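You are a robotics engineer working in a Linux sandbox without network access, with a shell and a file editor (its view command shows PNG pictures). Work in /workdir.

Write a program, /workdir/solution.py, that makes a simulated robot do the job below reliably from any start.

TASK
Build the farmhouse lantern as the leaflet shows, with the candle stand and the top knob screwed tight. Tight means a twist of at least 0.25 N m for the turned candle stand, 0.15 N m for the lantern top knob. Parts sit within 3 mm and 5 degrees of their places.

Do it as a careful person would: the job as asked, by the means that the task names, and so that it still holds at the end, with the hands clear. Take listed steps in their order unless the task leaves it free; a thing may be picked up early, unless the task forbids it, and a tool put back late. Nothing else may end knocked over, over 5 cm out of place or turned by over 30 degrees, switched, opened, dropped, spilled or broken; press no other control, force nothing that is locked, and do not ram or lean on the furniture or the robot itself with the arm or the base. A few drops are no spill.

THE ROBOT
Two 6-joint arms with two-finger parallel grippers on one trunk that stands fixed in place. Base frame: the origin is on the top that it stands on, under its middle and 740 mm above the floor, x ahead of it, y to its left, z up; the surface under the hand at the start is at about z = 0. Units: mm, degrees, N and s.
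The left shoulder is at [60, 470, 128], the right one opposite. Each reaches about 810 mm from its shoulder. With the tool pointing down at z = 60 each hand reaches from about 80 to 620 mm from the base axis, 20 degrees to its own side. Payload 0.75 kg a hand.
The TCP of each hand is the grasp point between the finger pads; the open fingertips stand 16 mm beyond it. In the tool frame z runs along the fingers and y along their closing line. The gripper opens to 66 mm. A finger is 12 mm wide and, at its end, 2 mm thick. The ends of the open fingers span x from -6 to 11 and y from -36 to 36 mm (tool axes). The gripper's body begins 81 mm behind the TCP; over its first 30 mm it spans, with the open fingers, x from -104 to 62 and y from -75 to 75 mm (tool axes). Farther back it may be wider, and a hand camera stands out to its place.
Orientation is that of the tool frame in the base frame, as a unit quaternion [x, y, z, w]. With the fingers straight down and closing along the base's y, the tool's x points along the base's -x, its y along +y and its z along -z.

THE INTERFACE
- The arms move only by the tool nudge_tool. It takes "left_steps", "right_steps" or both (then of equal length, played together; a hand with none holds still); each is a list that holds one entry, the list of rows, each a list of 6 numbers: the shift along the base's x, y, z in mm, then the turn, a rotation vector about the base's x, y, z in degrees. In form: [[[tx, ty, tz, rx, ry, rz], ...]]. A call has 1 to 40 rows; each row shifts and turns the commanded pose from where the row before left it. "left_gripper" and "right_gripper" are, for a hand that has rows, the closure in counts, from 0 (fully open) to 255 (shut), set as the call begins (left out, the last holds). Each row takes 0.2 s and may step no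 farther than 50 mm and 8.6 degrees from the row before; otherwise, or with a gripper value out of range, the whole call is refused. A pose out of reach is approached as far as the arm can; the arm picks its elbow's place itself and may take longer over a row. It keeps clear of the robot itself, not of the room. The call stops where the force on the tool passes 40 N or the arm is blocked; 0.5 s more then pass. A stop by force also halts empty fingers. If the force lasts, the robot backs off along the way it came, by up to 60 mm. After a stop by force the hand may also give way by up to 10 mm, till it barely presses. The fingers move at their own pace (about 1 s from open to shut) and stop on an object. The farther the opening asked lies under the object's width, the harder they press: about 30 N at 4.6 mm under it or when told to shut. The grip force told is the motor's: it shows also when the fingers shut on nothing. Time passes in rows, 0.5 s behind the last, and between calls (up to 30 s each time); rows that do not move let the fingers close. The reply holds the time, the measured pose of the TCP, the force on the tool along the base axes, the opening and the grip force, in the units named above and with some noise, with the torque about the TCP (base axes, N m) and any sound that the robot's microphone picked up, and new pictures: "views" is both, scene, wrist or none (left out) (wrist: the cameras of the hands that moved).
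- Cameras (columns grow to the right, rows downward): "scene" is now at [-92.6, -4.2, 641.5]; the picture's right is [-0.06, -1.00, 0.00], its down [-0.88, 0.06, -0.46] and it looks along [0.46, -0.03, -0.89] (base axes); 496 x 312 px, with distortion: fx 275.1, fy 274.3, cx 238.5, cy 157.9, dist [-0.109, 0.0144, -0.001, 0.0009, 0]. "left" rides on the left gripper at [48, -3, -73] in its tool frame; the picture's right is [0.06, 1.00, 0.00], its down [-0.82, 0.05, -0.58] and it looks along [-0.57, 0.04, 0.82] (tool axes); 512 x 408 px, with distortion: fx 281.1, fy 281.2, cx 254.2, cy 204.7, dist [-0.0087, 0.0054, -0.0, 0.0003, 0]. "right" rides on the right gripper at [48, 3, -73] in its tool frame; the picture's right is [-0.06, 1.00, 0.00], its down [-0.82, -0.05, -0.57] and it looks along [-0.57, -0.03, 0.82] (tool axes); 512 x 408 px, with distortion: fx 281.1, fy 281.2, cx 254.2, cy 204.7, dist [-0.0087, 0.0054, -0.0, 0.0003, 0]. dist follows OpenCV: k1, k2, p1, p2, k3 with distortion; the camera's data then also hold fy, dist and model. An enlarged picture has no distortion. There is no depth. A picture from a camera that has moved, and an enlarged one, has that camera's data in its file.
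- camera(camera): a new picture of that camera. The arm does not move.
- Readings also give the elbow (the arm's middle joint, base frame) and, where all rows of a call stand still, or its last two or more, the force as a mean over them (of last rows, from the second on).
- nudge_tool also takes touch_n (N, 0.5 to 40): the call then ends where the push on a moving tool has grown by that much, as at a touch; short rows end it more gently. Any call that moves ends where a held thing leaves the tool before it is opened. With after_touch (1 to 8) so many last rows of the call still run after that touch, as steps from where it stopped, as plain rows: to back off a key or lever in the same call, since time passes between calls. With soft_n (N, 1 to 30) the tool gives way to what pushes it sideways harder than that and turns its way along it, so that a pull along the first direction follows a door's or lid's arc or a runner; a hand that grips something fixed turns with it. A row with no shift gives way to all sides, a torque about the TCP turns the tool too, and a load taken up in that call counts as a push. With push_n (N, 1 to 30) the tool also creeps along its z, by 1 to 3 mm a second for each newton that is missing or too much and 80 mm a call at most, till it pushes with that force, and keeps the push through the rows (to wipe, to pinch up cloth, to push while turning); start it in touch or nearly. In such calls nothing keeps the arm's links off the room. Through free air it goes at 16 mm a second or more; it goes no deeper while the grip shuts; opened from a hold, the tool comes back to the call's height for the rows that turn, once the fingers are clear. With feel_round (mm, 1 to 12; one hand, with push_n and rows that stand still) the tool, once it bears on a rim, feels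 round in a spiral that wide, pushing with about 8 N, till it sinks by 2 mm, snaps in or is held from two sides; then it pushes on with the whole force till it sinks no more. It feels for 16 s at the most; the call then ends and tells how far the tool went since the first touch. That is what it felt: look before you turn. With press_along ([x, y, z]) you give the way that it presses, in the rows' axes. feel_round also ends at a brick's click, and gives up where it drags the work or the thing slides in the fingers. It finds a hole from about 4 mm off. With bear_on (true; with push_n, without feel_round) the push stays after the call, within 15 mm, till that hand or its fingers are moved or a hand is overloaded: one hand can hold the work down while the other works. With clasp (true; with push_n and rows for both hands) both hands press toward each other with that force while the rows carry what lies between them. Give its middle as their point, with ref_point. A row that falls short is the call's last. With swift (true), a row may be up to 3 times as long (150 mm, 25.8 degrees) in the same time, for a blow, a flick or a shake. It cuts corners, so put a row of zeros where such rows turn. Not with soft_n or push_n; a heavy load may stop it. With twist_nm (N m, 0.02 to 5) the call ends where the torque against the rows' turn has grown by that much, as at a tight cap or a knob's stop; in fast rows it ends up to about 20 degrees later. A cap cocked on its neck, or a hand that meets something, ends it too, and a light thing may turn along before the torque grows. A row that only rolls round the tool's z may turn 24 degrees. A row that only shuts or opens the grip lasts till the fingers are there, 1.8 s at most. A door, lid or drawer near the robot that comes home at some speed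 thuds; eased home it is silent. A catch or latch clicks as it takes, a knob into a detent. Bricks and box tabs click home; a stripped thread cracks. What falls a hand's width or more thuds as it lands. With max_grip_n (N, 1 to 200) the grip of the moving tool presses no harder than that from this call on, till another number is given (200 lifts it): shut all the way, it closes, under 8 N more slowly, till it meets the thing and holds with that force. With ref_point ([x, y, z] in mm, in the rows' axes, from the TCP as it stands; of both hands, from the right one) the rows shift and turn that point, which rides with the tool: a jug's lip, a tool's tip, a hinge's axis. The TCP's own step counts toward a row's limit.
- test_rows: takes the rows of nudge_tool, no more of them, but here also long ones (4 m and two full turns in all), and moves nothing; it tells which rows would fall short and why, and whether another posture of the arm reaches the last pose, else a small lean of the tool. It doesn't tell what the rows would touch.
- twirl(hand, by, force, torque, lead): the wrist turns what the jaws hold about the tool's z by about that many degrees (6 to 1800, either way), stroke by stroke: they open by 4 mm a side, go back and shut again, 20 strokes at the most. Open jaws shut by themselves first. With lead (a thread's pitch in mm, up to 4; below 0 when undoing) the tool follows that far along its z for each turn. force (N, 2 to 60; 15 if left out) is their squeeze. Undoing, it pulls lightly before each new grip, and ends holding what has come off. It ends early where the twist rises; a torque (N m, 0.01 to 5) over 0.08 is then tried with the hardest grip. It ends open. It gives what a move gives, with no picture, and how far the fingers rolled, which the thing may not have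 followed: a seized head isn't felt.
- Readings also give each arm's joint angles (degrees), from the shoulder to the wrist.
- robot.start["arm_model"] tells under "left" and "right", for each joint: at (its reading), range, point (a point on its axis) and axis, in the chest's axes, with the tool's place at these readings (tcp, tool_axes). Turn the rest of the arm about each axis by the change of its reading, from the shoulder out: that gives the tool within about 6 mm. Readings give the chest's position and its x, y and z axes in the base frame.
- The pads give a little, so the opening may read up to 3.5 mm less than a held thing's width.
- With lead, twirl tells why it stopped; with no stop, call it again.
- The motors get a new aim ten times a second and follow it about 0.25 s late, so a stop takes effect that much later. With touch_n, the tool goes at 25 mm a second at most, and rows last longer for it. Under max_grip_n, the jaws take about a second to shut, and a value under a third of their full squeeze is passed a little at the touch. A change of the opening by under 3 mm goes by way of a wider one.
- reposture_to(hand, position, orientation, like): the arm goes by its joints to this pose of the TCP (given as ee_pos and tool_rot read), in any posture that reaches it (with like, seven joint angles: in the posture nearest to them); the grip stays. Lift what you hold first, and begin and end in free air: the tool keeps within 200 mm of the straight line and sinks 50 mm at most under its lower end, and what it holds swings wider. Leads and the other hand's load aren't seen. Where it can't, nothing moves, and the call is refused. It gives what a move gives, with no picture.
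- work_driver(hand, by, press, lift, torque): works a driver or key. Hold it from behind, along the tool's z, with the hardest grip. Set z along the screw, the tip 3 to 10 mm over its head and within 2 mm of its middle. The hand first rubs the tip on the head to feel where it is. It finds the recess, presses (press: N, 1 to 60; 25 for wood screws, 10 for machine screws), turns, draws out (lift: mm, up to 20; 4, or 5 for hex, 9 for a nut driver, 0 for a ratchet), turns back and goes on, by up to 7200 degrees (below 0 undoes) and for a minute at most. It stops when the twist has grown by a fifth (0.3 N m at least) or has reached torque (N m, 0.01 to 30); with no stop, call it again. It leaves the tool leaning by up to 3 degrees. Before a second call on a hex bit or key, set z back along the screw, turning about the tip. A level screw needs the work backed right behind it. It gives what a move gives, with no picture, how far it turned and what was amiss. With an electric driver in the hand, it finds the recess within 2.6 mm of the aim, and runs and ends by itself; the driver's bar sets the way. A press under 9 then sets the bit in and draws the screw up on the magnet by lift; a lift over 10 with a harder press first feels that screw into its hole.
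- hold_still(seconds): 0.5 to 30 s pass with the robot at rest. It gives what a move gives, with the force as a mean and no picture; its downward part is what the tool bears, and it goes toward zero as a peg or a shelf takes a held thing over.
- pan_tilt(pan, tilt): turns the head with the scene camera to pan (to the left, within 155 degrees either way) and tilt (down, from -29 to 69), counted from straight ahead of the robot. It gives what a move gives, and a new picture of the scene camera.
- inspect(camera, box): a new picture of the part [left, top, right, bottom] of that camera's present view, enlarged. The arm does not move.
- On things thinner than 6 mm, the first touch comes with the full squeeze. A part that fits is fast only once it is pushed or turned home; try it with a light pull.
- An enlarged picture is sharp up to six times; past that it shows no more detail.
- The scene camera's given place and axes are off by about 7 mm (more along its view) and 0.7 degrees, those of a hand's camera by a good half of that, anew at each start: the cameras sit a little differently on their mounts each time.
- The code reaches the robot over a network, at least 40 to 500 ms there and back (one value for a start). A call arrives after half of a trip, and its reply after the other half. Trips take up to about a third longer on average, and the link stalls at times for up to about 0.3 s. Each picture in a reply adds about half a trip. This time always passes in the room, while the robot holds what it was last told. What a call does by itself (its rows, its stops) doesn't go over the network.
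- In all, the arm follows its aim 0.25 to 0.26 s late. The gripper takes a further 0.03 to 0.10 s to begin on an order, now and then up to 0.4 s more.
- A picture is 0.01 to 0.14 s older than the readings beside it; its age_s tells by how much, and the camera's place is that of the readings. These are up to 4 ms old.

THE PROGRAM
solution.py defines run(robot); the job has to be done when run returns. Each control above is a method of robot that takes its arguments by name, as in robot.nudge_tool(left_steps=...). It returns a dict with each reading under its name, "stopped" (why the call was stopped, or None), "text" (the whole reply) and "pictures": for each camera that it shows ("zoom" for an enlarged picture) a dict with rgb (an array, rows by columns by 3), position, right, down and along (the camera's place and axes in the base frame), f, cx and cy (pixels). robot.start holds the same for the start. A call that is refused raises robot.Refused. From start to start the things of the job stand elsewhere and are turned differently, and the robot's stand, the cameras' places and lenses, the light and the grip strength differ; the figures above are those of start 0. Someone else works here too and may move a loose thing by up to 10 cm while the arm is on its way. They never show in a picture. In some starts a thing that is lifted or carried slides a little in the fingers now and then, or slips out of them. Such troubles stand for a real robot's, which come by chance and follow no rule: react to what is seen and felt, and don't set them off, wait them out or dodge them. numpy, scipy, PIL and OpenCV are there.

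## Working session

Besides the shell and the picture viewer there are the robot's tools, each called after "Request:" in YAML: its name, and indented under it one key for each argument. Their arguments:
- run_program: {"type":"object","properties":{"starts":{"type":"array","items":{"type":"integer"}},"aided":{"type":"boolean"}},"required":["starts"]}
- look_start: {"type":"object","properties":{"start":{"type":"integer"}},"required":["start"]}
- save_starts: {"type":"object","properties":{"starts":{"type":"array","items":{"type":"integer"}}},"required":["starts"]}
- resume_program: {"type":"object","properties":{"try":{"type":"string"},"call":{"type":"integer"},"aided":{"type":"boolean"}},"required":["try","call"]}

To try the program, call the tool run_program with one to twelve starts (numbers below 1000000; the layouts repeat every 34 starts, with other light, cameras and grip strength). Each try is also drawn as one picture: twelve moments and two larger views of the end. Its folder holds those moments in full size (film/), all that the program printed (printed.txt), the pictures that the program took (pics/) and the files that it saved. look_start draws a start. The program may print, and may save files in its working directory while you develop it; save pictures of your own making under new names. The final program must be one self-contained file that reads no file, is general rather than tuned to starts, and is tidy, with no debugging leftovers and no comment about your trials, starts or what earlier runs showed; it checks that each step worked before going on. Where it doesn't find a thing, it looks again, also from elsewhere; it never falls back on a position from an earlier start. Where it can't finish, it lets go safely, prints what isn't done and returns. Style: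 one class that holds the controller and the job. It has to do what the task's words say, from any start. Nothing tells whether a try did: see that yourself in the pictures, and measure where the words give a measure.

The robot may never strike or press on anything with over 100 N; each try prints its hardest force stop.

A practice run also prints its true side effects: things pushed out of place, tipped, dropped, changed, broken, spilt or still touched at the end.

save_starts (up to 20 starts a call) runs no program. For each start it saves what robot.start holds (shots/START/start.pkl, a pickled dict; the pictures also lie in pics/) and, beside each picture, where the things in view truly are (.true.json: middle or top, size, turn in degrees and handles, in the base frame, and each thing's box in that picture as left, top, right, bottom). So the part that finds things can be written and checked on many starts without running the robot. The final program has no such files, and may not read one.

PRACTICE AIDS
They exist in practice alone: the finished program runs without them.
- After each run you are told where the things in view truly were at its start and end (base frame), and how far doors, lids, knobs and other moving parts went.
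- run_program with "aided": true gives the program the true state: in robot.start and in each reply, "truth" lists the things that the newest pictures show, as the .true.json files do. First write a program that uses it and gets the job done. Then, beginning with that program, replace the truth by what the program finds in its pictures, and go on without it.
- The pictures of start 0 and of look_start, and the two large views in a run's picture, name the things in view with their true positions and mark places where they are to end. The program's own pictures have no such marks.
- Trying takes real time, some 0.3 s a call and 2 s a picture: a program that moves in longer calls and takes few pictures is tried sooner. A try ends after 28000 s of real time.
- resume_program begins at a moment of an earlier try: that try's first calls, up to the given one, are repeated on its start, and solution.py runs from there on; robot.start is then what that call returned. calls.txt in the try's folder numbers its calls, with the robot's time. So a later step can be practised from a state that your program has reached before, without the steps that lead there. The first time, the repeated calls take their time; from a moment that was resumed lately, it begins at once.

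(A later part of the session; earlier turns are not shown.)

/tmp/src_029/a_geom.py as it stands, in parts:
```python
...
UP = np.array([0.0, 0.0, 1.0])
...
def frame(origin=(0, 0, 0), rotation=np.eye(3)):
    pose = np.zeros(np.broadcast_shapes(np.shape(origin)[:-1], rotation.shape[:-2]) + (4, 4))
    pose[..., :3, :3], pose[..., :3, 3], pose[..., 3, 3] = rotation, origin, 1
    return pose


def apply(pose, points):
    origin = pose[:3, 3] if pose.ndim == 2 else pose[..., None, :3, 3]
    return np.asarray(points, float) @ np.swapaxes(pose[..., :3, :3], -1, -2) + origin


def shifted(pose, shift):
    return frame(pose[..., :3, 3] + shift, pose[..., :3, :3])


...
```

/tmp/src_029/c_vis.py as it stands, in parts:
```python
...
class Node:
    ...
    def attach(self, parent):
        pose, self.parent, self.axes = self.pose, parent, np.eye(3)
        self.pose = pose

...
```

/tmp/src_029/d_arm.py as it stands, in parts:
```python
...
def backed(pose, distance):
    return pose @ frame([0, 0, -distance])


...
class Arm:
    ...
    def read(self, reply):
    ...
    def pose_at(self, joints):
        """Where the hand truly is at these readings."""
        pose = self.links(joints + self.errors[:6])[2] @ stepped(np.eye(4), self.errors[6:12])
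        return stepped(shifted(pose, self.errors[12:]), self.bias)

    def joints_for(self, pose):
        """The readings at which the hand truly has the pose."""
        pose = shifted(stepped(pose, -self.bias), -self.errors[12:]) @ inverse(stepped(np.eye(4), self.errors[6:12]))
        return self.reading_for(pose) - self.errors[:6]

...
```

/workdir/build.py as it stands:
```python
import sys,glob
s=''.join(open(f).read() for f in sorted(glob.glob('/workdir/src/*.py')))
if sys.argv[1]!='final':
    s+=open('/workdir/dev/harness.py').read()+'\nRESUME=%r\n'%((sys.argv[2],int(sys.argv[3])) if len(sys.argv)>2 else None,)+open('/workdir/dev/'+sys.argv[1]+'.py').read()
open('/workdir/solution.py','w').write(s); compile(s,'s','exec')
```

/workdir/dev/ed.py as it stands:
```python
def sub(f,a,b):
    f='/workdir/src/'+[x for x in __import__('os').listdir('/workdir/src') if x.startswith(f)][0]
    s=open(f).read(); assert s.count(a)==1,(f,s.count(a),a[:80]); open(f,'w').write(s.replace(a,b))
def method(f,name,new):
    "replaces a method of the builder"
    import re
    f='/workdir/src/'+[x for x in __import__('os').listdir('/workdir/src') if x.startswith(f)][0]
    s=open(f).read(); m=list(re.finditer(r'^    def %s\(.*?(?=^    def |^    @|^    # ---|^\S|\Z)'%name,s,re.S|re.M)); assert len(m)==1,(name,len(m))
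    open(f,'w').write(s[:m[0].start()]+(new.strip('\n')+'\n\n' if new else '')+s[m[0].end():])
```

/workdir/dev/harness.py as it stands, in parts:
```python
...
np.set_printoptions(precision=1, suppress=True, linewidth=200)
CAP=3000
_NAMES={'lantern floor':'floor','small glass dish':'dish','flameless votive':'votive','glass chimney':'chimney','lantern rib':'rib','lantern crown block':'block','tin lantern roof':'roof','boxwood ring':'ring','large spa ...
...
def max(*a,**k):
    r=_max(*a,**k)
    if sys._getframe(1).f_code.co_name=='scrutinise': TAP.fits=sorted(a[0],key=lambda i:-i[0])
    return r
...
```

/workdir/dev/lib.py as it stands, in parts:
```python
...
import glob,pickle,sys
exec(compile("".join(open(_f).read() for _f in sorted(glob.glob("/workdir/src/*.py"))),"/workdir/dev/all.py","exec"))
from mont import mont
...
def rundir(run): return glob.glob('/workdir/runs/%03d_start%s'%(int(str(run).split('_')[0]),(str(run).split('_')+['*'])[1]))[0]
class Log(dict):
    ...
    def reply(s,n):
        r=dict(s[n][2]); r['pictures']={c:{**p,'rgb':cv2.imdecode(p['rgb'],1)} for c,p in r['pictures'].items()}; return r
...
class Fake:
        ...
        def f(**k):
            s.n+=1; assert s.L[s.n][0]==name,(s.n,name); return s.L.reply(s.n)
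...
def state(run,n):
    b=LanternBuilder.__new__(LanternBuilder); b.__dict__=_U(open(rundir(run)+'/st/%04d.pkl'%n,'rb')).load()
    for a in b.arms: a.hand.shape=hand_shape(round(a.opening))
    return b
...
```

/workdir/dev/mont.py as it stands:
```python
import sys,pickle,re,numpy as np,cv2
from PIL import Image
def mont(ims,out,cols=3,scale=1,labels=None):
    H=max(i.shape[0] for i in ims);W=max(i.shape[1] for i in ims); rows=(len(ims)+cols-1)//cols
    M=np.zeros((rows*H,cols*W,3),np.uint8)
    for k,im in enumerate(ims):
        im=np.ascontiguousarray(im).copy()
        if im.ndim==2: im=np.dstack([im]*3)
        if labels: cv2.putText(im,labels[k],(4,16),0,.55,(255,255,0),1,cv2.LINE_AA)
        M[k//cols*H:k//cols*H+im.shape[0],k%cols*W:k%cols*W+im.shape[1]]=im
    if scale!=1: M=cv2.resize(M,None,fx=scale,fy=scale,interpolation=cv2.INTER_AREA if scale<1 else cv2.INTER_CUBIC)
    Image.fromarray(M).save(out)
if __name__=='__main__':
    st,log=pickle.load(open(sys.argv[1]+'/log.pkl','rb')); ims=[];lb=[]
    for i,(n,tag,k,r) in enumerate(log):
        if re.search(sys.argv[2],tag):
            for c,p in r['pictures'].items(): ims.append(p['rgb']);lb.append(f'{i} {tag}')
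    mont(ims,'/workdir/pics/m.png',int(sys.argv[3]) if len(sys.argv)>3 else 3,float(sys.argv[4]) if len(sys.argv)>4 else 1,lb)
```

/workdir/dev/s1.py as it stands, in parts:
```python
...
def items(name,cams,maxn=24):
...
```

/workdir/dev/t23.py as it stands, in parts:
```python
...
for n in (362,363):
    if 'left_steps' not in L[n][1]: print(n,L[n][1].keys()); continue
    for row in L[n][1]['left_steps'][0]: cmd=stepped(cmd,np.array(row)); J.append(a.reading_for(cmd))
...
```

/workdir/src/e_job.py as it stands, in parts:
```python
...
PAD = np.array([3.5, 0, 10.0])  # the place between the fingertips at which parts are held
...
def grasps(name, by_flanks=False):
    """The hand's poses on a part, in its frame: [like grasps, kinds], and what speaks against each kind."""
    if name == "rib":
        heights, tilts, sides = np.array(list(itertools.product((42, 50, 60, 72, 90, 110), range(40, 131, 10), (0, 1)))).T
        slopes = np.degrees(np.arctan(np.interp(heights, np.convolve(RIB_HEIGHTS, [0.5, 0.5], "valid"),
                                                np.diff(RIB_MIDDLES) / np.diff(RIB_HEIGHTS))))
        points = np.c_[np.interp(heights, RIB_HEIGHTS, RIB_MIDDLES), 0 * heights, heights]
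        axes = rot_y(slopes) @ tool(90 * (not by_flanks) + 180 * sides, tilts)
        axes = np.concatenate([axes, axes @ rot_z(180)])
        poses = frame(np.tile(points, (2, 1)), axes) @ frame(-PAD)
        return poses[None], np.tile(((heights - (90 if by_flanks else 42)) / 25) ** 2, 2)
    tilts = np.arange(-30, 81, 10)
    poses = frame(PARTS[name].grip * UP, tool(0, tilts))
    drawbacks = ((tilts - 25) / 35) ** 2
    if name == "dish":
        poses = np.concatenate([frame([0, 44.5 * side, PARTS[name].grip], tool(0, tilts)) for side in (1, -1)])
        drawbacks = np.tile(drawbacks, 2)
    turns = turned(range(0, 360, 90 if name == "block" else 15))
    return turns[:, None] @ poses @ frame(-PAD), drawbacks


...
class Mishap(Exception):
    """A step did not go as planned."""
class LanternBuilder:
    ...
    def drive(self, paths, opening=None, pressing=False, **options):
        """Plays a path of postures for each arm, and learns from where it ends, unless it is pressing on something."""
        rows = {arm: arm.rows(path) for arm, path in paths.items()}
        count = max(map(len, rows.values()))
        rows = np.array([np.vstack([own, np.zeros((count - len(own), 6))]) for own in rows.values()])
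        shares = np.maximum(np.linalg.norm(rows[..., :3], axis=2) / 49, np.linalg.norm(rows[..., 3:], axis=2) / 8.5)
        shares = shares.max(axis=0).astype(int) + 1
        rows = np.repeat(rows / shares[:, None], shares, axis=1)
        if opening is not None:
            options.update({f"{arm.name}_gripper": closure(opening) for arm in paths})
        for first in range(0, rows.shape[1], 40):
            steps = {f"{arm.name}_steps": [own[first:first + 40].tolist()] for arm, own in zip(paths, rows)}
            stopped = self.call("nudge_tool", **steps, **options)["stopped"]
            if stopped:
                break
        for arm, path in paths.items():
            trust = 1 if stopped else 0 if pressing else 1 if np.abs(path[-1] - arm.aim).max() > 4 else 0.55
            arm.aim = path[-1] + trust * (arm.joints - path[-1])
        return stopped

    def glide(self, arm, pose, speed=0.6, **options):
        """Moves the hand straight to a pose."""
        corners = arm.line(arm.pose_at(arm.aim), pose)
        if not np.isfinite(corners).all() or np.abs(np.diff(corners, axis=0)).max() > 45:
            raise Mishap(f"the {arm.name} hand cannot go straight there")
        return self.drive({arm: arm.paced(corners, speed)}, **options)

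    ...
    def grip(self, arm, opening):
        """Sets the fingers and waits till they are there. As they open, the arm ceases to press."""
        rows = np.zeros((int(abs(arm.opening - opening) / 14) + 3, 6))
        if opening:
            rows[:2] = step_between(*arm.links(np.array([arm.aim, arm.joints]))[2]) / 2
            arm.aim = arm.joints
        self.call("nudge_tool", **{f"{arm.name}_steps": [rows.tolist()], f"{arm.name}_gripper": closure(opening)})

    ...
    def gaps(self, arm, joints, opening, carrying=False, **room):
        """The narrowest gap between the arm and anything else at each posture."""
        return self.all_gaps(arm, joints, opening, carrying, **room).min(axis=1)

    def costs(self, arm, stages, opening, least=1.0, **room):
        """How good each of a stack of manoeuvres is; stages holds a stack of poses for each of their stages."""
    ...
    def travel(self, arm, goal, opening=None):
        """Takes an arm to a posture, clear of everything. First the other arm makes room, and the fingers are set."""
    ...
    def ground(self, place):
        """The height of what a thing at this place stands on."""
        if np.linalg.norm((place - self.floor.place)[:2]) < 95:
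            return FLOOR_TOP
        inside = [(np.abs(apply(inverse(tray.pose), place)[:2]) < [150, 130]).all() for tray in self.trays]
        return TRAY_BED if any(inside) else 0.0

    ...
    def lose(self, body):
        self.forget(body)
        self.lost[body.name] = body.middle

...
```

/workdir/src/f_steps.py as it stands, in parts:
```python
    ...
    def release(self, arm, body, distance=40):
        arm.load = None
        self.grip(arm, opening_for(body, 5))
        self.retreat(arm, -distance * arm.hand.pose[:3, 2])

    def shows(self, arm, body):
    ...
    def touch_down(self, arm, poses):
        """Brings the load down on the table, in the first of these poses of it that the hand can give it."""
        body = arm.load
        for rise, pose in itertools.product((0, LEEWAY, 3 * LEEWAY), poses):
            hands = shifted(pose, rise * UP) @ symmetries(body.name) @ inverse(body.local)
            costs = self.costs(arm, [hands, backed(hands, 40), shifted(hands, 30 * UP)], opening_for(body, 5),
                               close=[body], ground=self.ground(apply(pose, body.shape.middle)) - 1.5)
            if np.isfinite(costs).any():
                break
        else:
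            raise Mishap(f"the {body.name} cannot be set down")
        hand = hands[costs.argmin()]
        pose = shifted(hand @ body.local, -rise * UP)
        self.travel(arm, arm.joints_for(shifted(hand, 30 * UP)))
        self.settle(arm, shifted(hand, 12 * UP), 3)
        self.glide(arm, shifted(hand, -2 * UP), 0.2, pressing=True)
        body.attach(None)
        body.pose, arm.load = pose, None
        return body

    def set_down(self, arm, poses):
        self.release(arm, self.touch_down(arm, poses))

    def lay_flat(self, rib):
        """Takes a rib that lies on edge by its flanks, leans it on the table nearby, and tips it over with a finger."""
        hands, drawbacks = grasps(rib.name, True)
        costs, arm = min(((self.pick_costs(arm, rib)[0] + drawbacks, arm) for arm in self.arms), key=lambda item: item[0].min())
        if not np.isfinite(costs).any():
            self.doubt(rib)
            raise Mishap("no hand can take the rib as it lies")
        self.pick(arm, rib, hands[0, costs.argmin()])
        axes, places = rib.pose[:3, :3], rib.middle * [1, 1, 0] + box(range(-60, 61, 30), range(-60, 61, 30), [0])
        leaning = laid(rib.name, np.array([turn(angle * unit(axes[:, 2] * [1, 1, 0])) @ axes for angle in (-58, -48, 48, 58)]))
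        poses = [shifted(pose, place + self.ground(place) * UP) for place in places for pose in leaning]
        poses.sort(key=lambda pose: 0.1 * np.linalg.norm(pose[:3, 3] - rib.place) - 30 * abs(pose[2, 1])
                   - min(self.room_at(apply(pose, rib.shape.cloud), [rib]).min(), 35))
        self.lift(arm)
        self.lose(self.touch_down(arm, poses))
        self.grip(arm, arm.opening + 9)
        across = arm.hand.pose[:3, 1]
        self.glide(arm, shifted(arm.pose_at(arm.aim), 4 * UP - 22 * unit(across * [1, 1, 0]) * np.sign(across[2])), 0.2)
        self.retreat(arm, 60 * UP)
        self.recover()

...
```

```bash
cd /workdir; cat > /tmp/k4.py <<'E'
import sys; sys.path.insert(0,'/workdir/dev')
from lib import *
L=Log('031_53'); b=state('031_53',sorted(int(f[-8:-4]) for f in glob.glob(rundir('031_53')+'/st/0*') if 132<int(f[-8:-4])<140)[0]); a=b.left; rib=a.load
for rng in (range(136,147),range(294,305)):
  for n in rng:
    name,k,r=L[n]
    if name=='nudge_tool' and 'left_steps' in k:
        a.read(L.reply(n)); p=a.hand.pose; tips=apply(p,[[3.5,s*a.opening/2,15.5] for s in(1,-1)])
        print(n,np.array(k['left_steps'][0]).sum(0).round(1),k.get('left_gripper'),'tips',tips.round(1).tolist(),'y',p[:3,1],'w',a.opening,'F',a.force.round(),'rib low',apply(rib.pose,rib.shape.corners)[:,2].min().round(1))
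  print()
E
python3 /tmp/k4.py
```

```text
138 [  3.7  -3.9 -29.9  45.1  15.1  -1.9] None tips [[282.0, 361.1, 56.1], [285.5, 351.1, 44.3]] y [-0.22  0.63  0.74] w 15.8 F [-1.  1. -2.] rib low 41.2
139 [ -1.4   1.3 -17.8  -0.2  -0.4   0.3] None tips [[281.2, 361.8, 38.6], [284.8, 351.9, 26.8]] y [-0.23  0.63  0.74] w 15.8 F [ 2. -2. -2.] rib low 24.0
140 [ -0.4   0.2 -14.2  -0.1   0.   -0. ] None tips [[279.8, 362.8, 25.0], [283.4, 352.9, 13.2]] y [-0.23  0.63  0.74] w 15.8 F [ 0. -1. -1.] rib low 10.5
141 [-0.8  0.4  0.7 -0.  -0.2 -0. ] 159 tips [[278.8, 365.7, 28.3], [284.6, 350.1, 9.9]] y [-0.23  0.63  0.74] w 24.8 F [ 1. -2. -0.] rib low 10.5
142 [  7.3 -20.7   4.    0.   -0.1   0. ] None tips [[286.2, 346.0, 32.4], [292.0, 330.4, 14.0]] y [-0.23  0.63  0.74] w 24.8 F [ 2. -2. -1.] rib low 14.8
143 [-0.1  0.2 60.2  0.1 -0.1  0.1] None tips [[286.7, 345.2, 92.0], [292.5, 329.6, 73.6]] y [-0.24  0.63  0.74] w 24.8 F [ 2. -2.  0.] rib low 74.4
144 [-59.7 198.5 236.5 -47.6 -19.2 -12.2] None tips [[238.4, 530.6, 315.7], [238.0, 505.8, 316.6]] y [ 0.01  1.   -0.04] w 24.8 F [-0. -1.  0.] rib low 313.6

296 [-28.1  21.5 -35.4  47.3   6.5  -2.4] None tips [[244.2, 419.6, 53.5], [245.8, 409.5, 41.4]] y [-0.1   0.64  0.76] w 15.8 F [-0. -0. -2.] rib low 38.3
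297 [ -1.4  -0.7 -19.7  -0.6  -0.1   0.6] None tips [[241.6, 419.0, 34.3], [243.4, 408.8, 22.4]] y [-0.11  0.65  0.75] w 15.8 F [ 0.  0. -0.] rib low 19.4
298 [  0.6  -0.3 -14.5   0.1   0.1  -0.1] None tips [[243.0, 418.5, 19.2], [244.8, 408.3, 7.2]] y [-0.11  0.65  0.76] w 15.8 F [ 1. -3. -1.] rib low 4.1
299 [ 0.3 -0.2 -0.5 -0.2  0.1  0.1] 159 tips [[243.2, 421.8, 24.2], [246.0, 405.9, 5.6]] y [-0.11  0.65  0.76] w 24.6 F [1. 1. 2.] rib low 6.0
300 [  3.5 -21.7   4.    0.   -0.1   0. ] None tips [[246.5, 399.6, 25.4], [249.3, 383.4, 6.6]] y [-0.11  0.65  0.75] w 24.9 F [-1.  2. -1.] rib low 6.9
301 [ 0.1  0.3 60.3  0.2 -0.2  0.1] None tips [[247.1, 399.0, 86.5], [249.9, 382.8, 67.9]] y [-0.11  0.65  0.75] w 24.9 F [-0.  0. -1.] rib low 68.2
302 [-17.7 146.  242.2 -47.8 -15.7  -2.7] None tips [[238.9, 529.1, 312.7], [238.8, 504.2, 313.4]] y [ 0.01  1.   -0.03] w 24.9 F [ 0. -0.  2.] rib low 310.6
```

```bash
cd /workdir; cat > /tmp/e6.py <<'E'
import sys,re; sys.path.insert(0,'/workdir/dev')
from ed import *
sub('e','''        poses = frame(np.tile(points, (2, 1)), axes) @ frame(-PAD)
''','''        poses = backed(frame(np.tile(points, (2, 1)), axes) @ frame(-PAD), 2.5 * by_flanks)
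''')
sub('f','''        self.lose(self.touch_down(arm, poses))
''','''        self.lose(self.touch_down(arm, poses))
        height = apply(rib.pose, rib.shape.corners)[:, 2].min() - self.ground(rib.middle)
        self.glide(arm, shifted(arm.hand.pose, -(max(height, 0) + 4) * UP), 0.15, pressing=True, touch_n=20)
''')
sub('f','''        body.attach(None)
        body.pose, arm.load = pose, None
        return body

    def set_down(self, arm, poses):
        self.release(arm, self.touch_down(arm, poses))
''','''        return pose

    def set_down(self, arm, poses):
        body, pose = arm.load, self.touch_down(arm, poses)
        body.attach(None)
        body.pose = pose
        self.release(arm, body)
''')
sub('f','''        self.lose(self.touch_down(arm, poses))
''','''        self.touch_down(arm, poses)
''')
sub('f','''        self.grip(arm, arm.opening + 9)
''','''        arm.load = None
        self.lose(rib)
        self.grip(arm, arm.opening + 9)
''')
sub('f','''        """Brings the load down on the table, in the first of these poses of it that the hand can give it."""''',
'''        """Brings the load down on the table, in the first of these poses of it that the hand can give it, and tells which."""''')
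sub('f','''4 * UP - 22 * unit''','''2 * UP - 22 * unit''')
E
python3 /tmp/e6.py; sed -n '/def touch_down/,/def best_relay/p' src/f_steps.py; sed -i 's/^CAP=3000/CAP=3900/' dev/harness.py; time dev/tt.sh "3 1 0" "9 2 0.15"
```

```text
    def touch_down(self, arm, poses):
        """Brings the load down on the table, in the first of these poses of it that the hand can give it, and tells which."""
        body = arm.load
        for rise, pose in itertools.product((0, LEEWAY, 3 * LEEWAY), poses):
            hands = shifted(pose, rise * UP) @ symmetries(body.name) @ inverse(body.local)
            costs = self.costs(arm, [hands, backed(hands, 40), shifted(hands, 30 * UP)], opening_for(body, 5),
                               close=[body], ground=self.ground(apply(pose, body.shape.middle)) - 1.5)
            if np.isfinite(costs).any():
                break
        else:
            raise Mishap(f"the {body.name} cannot be set down")
        hand = hands[costs.argmin()]
        pose = shifted(hand @ body.local, -rise * UP)
        self.travel(arm, arm.joints_for(shifted(hand, 30 * UP)))
        self.settle(arm, shifted(hand, 12 * UP), 3)
        self.glide(arm, shifted(hand, -2 * UP), 0.2, pressing=True)
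        return pose

    def set_down(self, arm, poses):
        body, pose = arm.load, self.touch_down(arm, poses)
        body.attach(None)
        body.pose = pose
        self.release(arm, body)

    def lay_flat(self, rib):
        """Takes a rib that lies on edge by its flanks, leans it on the table nearby, and tips it over with a finger."""
        hands, drawbacks = grasps(rib.name, True)
        costs, arm = min(((self.pick_costs(arm, rib)[0] + drawbacks, arm) for arm in self.arms), key=lambda item: item[0].min())
        if not np.isfinite(costs).any():
            self.doubt(rib)
            raise Mishap("no hand can take the rib as it lies")
        self.pick(arm, rib, hands[0, costs.argmin()])
        axes, places = rib.pose[:3, :3], rib.middle * [1, 1, 0] + box(range(-60, 61, 30), range(-60, 61, 30), [0])
        leaning = laid(rib.name, np.array([turn(angle * unit(axes[:, 2] * [1, 1, 0])) @ axes for angle in (-58, -48, 48, 58)]))
        poses = [shifted(pose, place + self.ground(place) * UP) for place in places for pose in leaning]
        poses.sort(key=lambda pose: 0.1 * np.linalg.norm(pose[:3, 3] - rib.place) - 30 * abs(pose[2, 1])
                   - min(self.room_at(apply(pose, rib.shape.cloud), [rib]).min(), 35))
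        self.lift(arm)
        self.touch_down(arm, poses)
        height = apply(rib.pose, rib.shape.corners)[:, 2].min() - self.ground(rib.middle)
        self.glide(arm, shifted(arm.hand.pose, -(max(height, 0) + 4) * UP), 0.15, pressing=True, touch_n=20)
        arm.load = None
        self.lose(rib)
        self.grip(arm, arm.opening + 9)
        across = arm.hand.pose[:3, 1]
        self.glide(arm, shifted(arm.pose_at(arm.aim), 2 * UP - 22 * unit(across * [1, 1, 0]) * np.sign(across[2])), 0.2)
        self.retreat(arm, 60 * UP)
        self.recover()

    def best_relay(self, body):
== 3 1 0
undone []
world: {'stand': (1500.0), 'knob': (2150.0)} t 1327 cpu 336
== 9 2 0.15
Giving up: something is in the way of the right arm. Not done: rib, rib, block, roof, ring, bead, knob.
undone ['rib', 'rib', 'block', 'roof', 'ring', 'bead', 'knob']
world: rib:OUT block:OUT roof:OUT ring:OUT bead:OUT knob:OUT {'stand': (1500.0)} t 704 cpu 269
 356 612s TOY dropped rib [86.5 21.6 11.6] 110.0
 357 620s work_on rib MISHAP the rib slipped out of the fingers 
 396 684s work_on rib MISHAP something is in the way of the right arm 
real	5m39.848s
user	10m3.009s
sys	0m1.803s
```

```bash
cd /workdir; awk '$1>=356' runs/902_start9/trace.txt | sed -E 's/ +/ /g' | cut -c1-190 | head -50
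```

```text
 r:flo 0.90/134 r:flo 0.90/134 s:flo 1.00/81 r:dis 0.98/179 r:dis 0.97/179
 rel [-0.4 -0.5 81.2] true [ 0. 0. 79.] tilt 0.3/1 yaw 64
 r:flo 0.81/86 r:flo 0.84/103 s:flo 1.00/80 r:dis 0.98/179 r:dis 0.98/179
 rel [ 0.1 0.3 55.9] true [ 1. 1. 54.] tilt 0.4/1 yaw 64
 r:flo 0.95/78 r:flo 0.91/138 s:flo 1.00/134 r:dis 0.96/240 r:dis 0.93/240 s:dis 0.90/52
 rel [-0.6 -0.2 38. ] true [ 0. 0. 37.] tilt 0.6/0 yaw 104
 r:flo 0.87/71 r:flo 0.88/104 s:flo 0.92/132 r:dis 0.99/76 r:dis 0.89/76 s:dis 0.75/154 r:sta 0.85/345 r:sta 0.86/345 s:sta 0.60/67
 rel [ -0.4 0.2 102.7] true [ 0. 0. 102.] tilt 0.2/0 yaw -122
 r:flo 0.97/37 r:flo 0.88/99 s:flo 1.00/127 r:dis 0.98/81 r:dis 0.95/81 s:dis 0.84/116 r:sta 0.85/345 r:sta 0.85/345 s:sta 0.69/61
 rel [ 0. -0.1 79.6] true [ 1. 0. 79.] tilt 0.0/0 yaw -122
 r:flo 1.00/30 r:flo 0.88/96 s:flo 1.00/130 r:dis 1.00/85 r:dis 0.97/87 s:dis 0.93/109 r:sta 0.86/345 r:sta 0.85/345 s:sta 0.69/62
 rel [ 0. -0.3 73.5] true [ 0. 0. 73.] tilt 0.2/0 yaw -122
 r:flo 0.97/61 r:flo 0.90/143 s:flo 0.99/135 r:dis 0.99/108 r:dis 0.91/109 s:dis 0.91/112 r:sta 0.85/358 r:sta 0.85/358 s:sta 0.72/111
 rel [-0.3 -0. 65.7] true [ 0. 0. 65.] tilt 0.2/0 yaw -166
 l:flo 0.86/51 l:flo 0.90/145 s:flo 0.96/200 l:dis 0.96/85 l:dis 0.87/134 s:dis 0.88/151 l:sta 0.85/350 l:sta 0.85/350 s:sta 0.90/49
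 rel [-0. 0.2 60.1] true [ 0. 0. 60.] tilt 0.2/0 yaw 155
 r:flo 0.85/89 r:flo 0.87/118 s:flo 0.92/98 r:dis 0.87/53 s:dis 0.81/89 r:sta 0.99/102 r:sta 0.74/218 s:sta 0.71/194 r:vot 0.88/153 r:vot 0.88/153 s:vot 0.88/17
 rel [ -0.4 0.3 145.3] true [ 0. 0. 144.] tilt 0.1/0 yaw 179
 r:flo 0.83/65 r:flo 0.88/106 s:flo 0.88/120 r:dis 0.97/29 r:dis 0.89/64 s:dis 0.81/112 r:sta 0.79/153 r:sta 0.75/228 s:sta 0.76/130 r:vot 0.86/153 r:vot 0.89/153
 rel [ 0. 0. 120.] true [ 0. 0. 119.] tilt 0.0/0 yaw 179
 r:flo 0.79/63 r:flo 0.87/130 s:flo 0.90/140 r:dis 0.98/51 r:dis 0.90/81 s:dis 0.91/134 r:sta 0.75/199 r:sta 0.77/238 s:sta 0.79/121 r:vot 0.89/174 r:vot 0.89/174 s:vot 0.77/47
 rel [ -0.4 -0. 101.7] true [ 0. 0. 101.] tilt 0.2/0 yaw 155
 r:flo 0.94/133 r:flo 0.92/135 s:flo 0.92/116 r:dis 0.76/29 r:dis 0.81/37 s:dis 0.83/23 r:sta 0.87/71 r:sta 0.88/88 s:sta 0.88/101 r:vot 0.78/144 r:vot 0.80/166 s:vot 0.82/165 r:chi 0.99/344
 rel [ -1. 0.3 191.4] true [ 0. 1. 190.] tilt 0.4/0 yaw 121
 r:flo 0.93/137 r:flo 0.88/140 s:flo 0.91/100 r:dis 0.88/34 r:dis 0.88/40 s:dis 0.88/48 r:sta 0.84/107 r:sta 0.79/125 s:sta 0.72/168 r:vot 0.90/173 r:vot 0.92/177 s:vot 0.89/178 r:chi 0.99/3
 rel [ -0. -0. 167.6] true [ 1. 1. 166.] tilt 0.7/0 yaw 121
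 r:flo 0.84/116 r:flo 0.85/134 s:flo 0.90/101 r:dis 0.94/53 r:dis 0.84/57 s:dis 0.81/99 r:sta 0.75/197 r:sta 0.74/206 s:sta 0.68/224 r:vot 0.86/183 r:vot 0.86/183 s:vot 0.77/86 r:chi 0.93/29
 rel [ 0.6 0.1 123.3] true [ 1. 1. 122.] tilt 0.3/0 yaw 121
 r:flo 0.91/120 r:flo 0.89/152 s:flo 0.85/134 r:dis 0.92/66 r:dis 0.83/70 s:dis 0.82/130 r:sta 0.78/220 r:sta 0.77/230 s:sta 0.79/246 r:vot 0.84/182 r:vot 0.84/182 s:vot 0.79/82 r:chi 0.93/2
 rel [ 0.5 0.5 110.2] true [ 0. 0. 111.] tilt 0.0/0 yaw 155
 l:flo 0.94/47 l:flo 0.79/48 s:flo 0.83/293 l:dis 0.96/28 l:dis 0.96/28 s:dis 0.69/108 l:sta 0.95/99 l:sta 0.98/100 s:sta 0.68/179 s:vot 0.81/129 l:chi 0.89/18 l:chi 1.00/18 s:chi 0.52/165 l
 rel [-43. 17.3 156.8] true [-44. 17. 157.] tilt 0.5/1 yaw 156
 l:flo 0.33/57 l:flo 0.40/57 s:flo 0.87/314 l:dis 0.86/79 l:dis 1.00/79 s:dis 0.42/113 l:sta 0.92/65 l:sta 0.96/67 s:sta 0.77/171 s:vot 0.81/123 s:chi 0.48/163 l:rib 0.94/88 l:rib 0.97/33 s:
 rel [-41.9 18.1 133.9] true [-42. 19. 134.] tilt 0.5/1 yaw 157
 l:flo 0.86/84 l:flo 0.85/84 s:flo 0.76/356 l:dis 0.76/132 l:dis 0.77/133 s:dis 0.66/158 l:sta 0.94/80 l:sta 0.95/80 s:sta 0.63/167 s:vot 0.78/112 s:chi 0.70/187 l:rib 0.78/174 l:rib 0.77/17
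 rel [-41.9 18.5 105.5] true [-42. 19. 106.] tilt 0.2/0 yaw 155
 l:flo 0.95/60 l:flo 0.95/60 s:flo 0.88/66 l:dis 0.96/69 l:dis 0.96/69 s:dis 0.47/57 l:sta 0.91/116 l:sta 0.91/116 s:sta 0.72/69 s:vot 0.76/113 s:chi 0.70/142 s:rib 0.81/221 l:rib 0.98/61 l:
 rel [ -8.8 -45.3 158.5] true [ -7. -46. 158.] tilt 0.1/0 yaw -100
 l:flo 0.86/88 l:flo 0.86/88 s:flo 0.94/93 l:dis 0.89/99 l:dis 0.89/99 s:dis 0.51/59 l:sta 0.96/56 l:sta 0.96/56 s:sta 0.71/116 s:vot 0.78/111 s:chi 0.59/162 s:rib 0.80/222 l:rib 1.00/60 l:r
 rel [ -8.1 -44.7 133.6] true [ -8. -45. 133.] tilt 0.3/0 yaw -100
 l:flo 0.81/110 l:flo 0.81/110 s:flo 0.93/180 l:dis 0.69/136 l:dis 0.69/136 s:dis 0.62/81 l:sta 0.91/69 l:sta 0.91/69 s:sta 0.72/111 s:vot 0.82/114 s:chi 0.67/175 s:rib 0.81/221 l:rib 0.97/1
 rel [ -9.1 -44.5 106.2] true [ -9. -45. 106.] tilt 0.3/0 yaw -101
 356 612s sight_load left -> False [2 calls 2.6s] moved [ 0.3 0.1 -0.3 -0. 0.2 0. ] l:rib 0.98/85 s:rib 0.69/95 w 10.9
 356 612s TOY dropped rib [86.5 21.6 11.6] 110.0
 357 620s !! nudge_tool the held thing left the tool
 357 620s lose rib -> [0 calls 0.0s] 
 357 620s travel left [-49. 10.3 127.9 -97.4 51.7 120.1] MISHAP the rib slipped out of the fingers 
 357 620s put left rib MISHAP the rib slipped out of the fingers 
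 357 620s work_on rib MISHAP the rib slipped out of the fingers 
 358 626s travel left [ 20.3 -36.4 102.5 -3.6 104.5 19.1] -> [1 calls 0.2s] [ 20.3 -36.4 102.5 -3.6 104.5 19.1]
```

```bash
cd /workdir; grep -E '^ *[0-9]+ +[0-9]+s' runs/902_start9/trace.txt | awk '$1>=358' | sed -E 's/ +/ /g' | cut -c1-170 | head -30
```

```text
 358 626s travel left [ 20.3 -36.4 102.5 -3.6 104.5 19.1] -> [1 calls 0.2s] [ 20.3 -36.4 102.5 -3.6 104.5 19.1]
 358 626s clear_hands -> [1 calls 0.3s] 
 359 626s look_at_floor -> 0.11 [1 calls 0.2s] [284.2 26.7] -101.4 s:flo 0.90/388 s:sta 0.74/270
 360 626s glimpse rib (0.70,0.70,1,0.70,0.70,0.70) -> (0.36,231,[73.7 0.3 6.6]) [1 calls 0.4s] 
 361 626s glimpse rib (0.70,0.70,1,0.70,0.70,0.70) -> (0.32,221,[-73.9 0.2 6.5]) [1 calls 0.4s] 
 362 626s glimpse chimney (0.70,0.70,1,0.70,0.70,0.70) -> (0.25,271,[-0.7 -0.1 47.5]) [1 calls 0.5s] 
 362 626s review -> [4 calls 1.6s] 
 363 626s glimpse rib (0.70,0.70,7.67,1,1,1) -> (0.00,141,[-0.7 73.8 8.7]) [1 calls 0.5s] 
 364 626s glimpse rib (0.70,0.70,7.67,1,1,1) -> (-0.00,224,[ -0.2 -74.1 4.3]) [1 calls 0.5s] 
 364 626s search_seats rib -> [2 calls 1.0s] 
 376 626s search . rib -> (0.28,rib) [0 calls 17.0s] [139.5 39.8 11.6] lean 110 | [320.0, 366.0, 12.0] y-90 t90 [85.0, 21.0, 17.0] y-156 t110 [270.0, -16.0, 106.0] y-101 
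 376 626s resurvey -> [12 calls 18.5s] rib[328. 359. 12.]/90 roof[ 225. -427. 13.]/0 bloc[ 304. -287. 13.]/0 ring[ 387. -173. 7.]/0 knob[227. 493. 20.]/0 bead[452. -92. 1
 378 641s travel left [-80.8 -13.3 117.2 -7.6 54.1 -73.3] 66 -> [2 calls 0.2s] [-80.8 -13.3 117.2 -7.6 54.1 -73.3]
 380 645s travel left [-88. 26.4 60.9 9.5 109.2 -21.3] 66 -> [1 calls 0.1s] [-88. 26.4 60.9 9.5 109.2 -21.3]
 383 655s travel left [-122.6 -2.9 127.9 69.4 55.2 126.6] 66 -> [2 calls 0.7s] [-122.6 -2.9 127.9 69.4 55.2 126.6]
 384 655s scrutinise rib -> True [8 calls 19.5s] [118.1 30.7 12.5] lean 107 head 23 (w9.8 l107 a0.66 k0.40) (w8.5 l105 a0.58 k0.39) (w6.8 l116 a0.49 k0.34) (w5.9 l116 a0.
 384 655s scout -> [8 calls 19.5s] rib[328. 359. 12.]/90 roof[ 225. -427. 13.]/0 bloc[ 304. -287. 13.]/0 ring[ 387. -173. 7.]/0 knob[227. 493. 20.]/0 bead[452. -92. 10.]/
 384 655s recover -> [27 calls 40.8s] 
 386 667s travel left [ 20.3 -36.4 102.5 -3.6 104.5 19.1] -> [2 calls 0.2s] [ 20.3 -36.4 102.5 -3.6 104.5 19.1]
 388 675s travel right [86.8 31.1 71.3 -3. 79.1 62.3] 34 -> [4 calls 1.3s] [86.8 31.1 71.3 -3. 79.1 62.3]
 389 675s sight_part right rib 20 -> . [1 calls 0.3s] moved [-8.4 -3.6 0.6 0.7 0.4 0.3] r:rib 0.83/170 like 0.49
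 390 678s settle right [96.7 21.6 43.1] 2.50 -> [1 calls 0.1s] [-0. -0. -0. -0. 0. 0.]
 391 678s sight_part right rib 4 (.) -> . [1 calls 0.4s] moved [-1.8 -0.8 0.1 -0. 0.2 0. ] r:rib 0.81/117 like 0.50
 392 680s settle right [95.9 21. 19.2] 1.50 -> [1 calls 0.1s] [ 0. 0. 0. 0. -0. -0.]
 393 681s grip right 0 -> [1 calls 0.0s] (10.9, 0)
 393 681s pick right rib [-26.2 0. 89.2] -> [9 calls 2.3s] 
 396 684s sight_load right -> False [2 calls 3.6s] moved [ 0.1 0. -0.1 0. 0.1 -0. ] r:rib 0.81/86 s:rib 0.51/57 w 10.9
 396 684s travel right [ 74. 18.7 122.3 109.3 33.9 -47.9] MISHAP something is in the way of the right arm 
 396 684s work_on rib MISHAP something is in the way of the right arm 
 399 686s sight_load right -> True [2 calls 3.3s] moved [ 5.1 0. -18.3 -0. 2.8 -0. ] r:rib 0.88/83 s:rib 0.51/74 w 10.9
```

```bash
cd /workdir; cat > /tmp/e7.py <<'E'
import sys,re; sys.path.insert(0,'/workdir/dev')
from ed import *
sub('f','''            if np.isfinite(costs).any():
                break
        else:
            raise Mishap(f"the {body.name} cannot be set down")
        hand = hands[costs.argmin()]
        pose = shifted(hand @ body.local, -rise * UP)
        self.travel(arm, arm.joints_for(shifted(hand, 30 * UP)))
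''','''            hand = hands[costs.argmin()]
            above = arm.joints_for(shifted(hand, 30 * UP))
            if np.isfinite(costs).any() and self.gaps(arm, above[None], arm.opening, True)[0] > -2:
                break
        else:
            raise Mishap(f"the {body.name} cannot be set down")
        pose = shifted(hand @ body.local, -rise * UP)
        self.travel(arm, above)
''')
E
python3 /tmp/e7.py; grep -n "dropped" -B12 -A6 dev/toy.py | cut -c1-200 | head -50
```

```text
60-    def letgo(s,a,fall=False):
61-        b,a.held=a.held,None
62-        if s.turning: s.turning=None; return
63-        st=s.seat(b)
64-        if st: b.attach(st[0]); b.pose=st[1]@frame(s.rest(b)*UP,rot_z(np.round(heading_of(st[2][:3,0])/90)*90)); return
65-        m=b.middle; b.attach(None)
66-        if fall:
67-            R=(rests,falls)[s.rng.integers(2)](b.name); p=R[s.rng.integers(len(R))]
68-            for i in range(99):
69-                q=m*[1,1,0]+s.rng.normal(size=3)*[1,1,0]*(25+2*i); b.pose=shifted(p,q)
70-                g=4*any((np.abs(apply(inverse(t.pose),q)[:2])<[150,130]).all() for t in s.B if t.name=='tray'); b.pose=shifted(b.pose,g*UP); c=apply(b.pose,b.shape.cloud)
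71-                if all(o.shape.distance(apply(inverse(o.pose),c)).min()>3 for o in s.B if o is not b): break
72:            TAP.say('   TOY dropped',b.name,b.middle,lean_of(b.pose))
73-        else:
74-            p=min(np.concatenate([turned(range(0,360,2))@r for r in (rests(b.name)[0],*falls(b.name)[:2])]),key=lambda p:np.abs(p[:3,:3]-b.pose[:3,:3]).sum())
75-            g=4*any((np.abs(apply(inverse(t.pose),m)[:2])<[150,130]).all() for t in s.B if t.name=='tray'); b.pose=shifted(p,m*[1,1,0]+g*UP); TAP.say('   TOY set',b.name,m,b.middle,lean_of(b.pose))
76-    def reply(s,stopped=None,pics={}):
77-        r={'stopped':stopped,'text':stopped or '','time_s':s.t,'pictures':pics}
78-        for a in s.arms:
```

```bash
cd /workdir; cat > /tmp/k5.py <<'E'
import sys; sys.path.insert(0,'/workdir/dev')
from lib import *
# plan-only check of lay_flat / set_down from a logged state
for run,lo,hi in (('031_53',132,140),('031_53',290,298),('030_76',176,183)):
    n=sorted(int(f[-8:-4]) for f in glob.glob(rundir(run)+'/st/0*') if lo<int(f[-8:-4])<hi)[0]
    b=state(run,n); a=b.left; rib=a.load
    def drive(paths,opening=None,pressing=False,**k):
        for arm,p in paths.items(): arm.aim=arm.joints=np.array(p[-1]); arm.hand.pose=arm.pose_at(arm.joints)
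    b.drive=drive; b.grip=lambda arm,o:print('grip',o,'rib low',apply(rib.pose,rib.shape.corners)[:,2].min().round(1),'y',rib.pose[2,1].round(2)); b.pick=lambda *x:None; b.lift=lambda *x:None; b.recover=lambda:print('ok',a.hand.place)
    b.pick_costs=lambda arm,body:np.zeros((1,240))+(arm is not a)
    b.lay_flat(rib)
    b=state(run,n); a=b.left; rib=a.load; b.drive=drive; b.grip=lambda arm,o:None; b.set_down(a,[a.source]); print('set',rib.middle,a.load,rib.parent)
E
python3 /tmp/k5.py; python3 build.py x5; rm -rf /tmp/src_032; cp -r src /tmp/src_032; df -h /workdir | tail -1
```

```text
grip 24.8 rib low -0.0 y 0.74
ok [296.1  322.7   81.31]
set [338.92 367.08  12.73] None None
grip 24.8 rib low -0.0 y 0.75
ok [252.42 381.29  80.15]
set [332.31 385.61  13.79] None None
grip 25.1 rib low -2.0 y -0.64
ok [344.96 250.84  81.81]
set [357.48 232.74  22.59] None None
/dev/vda        252G   26G   56G  32% /
```

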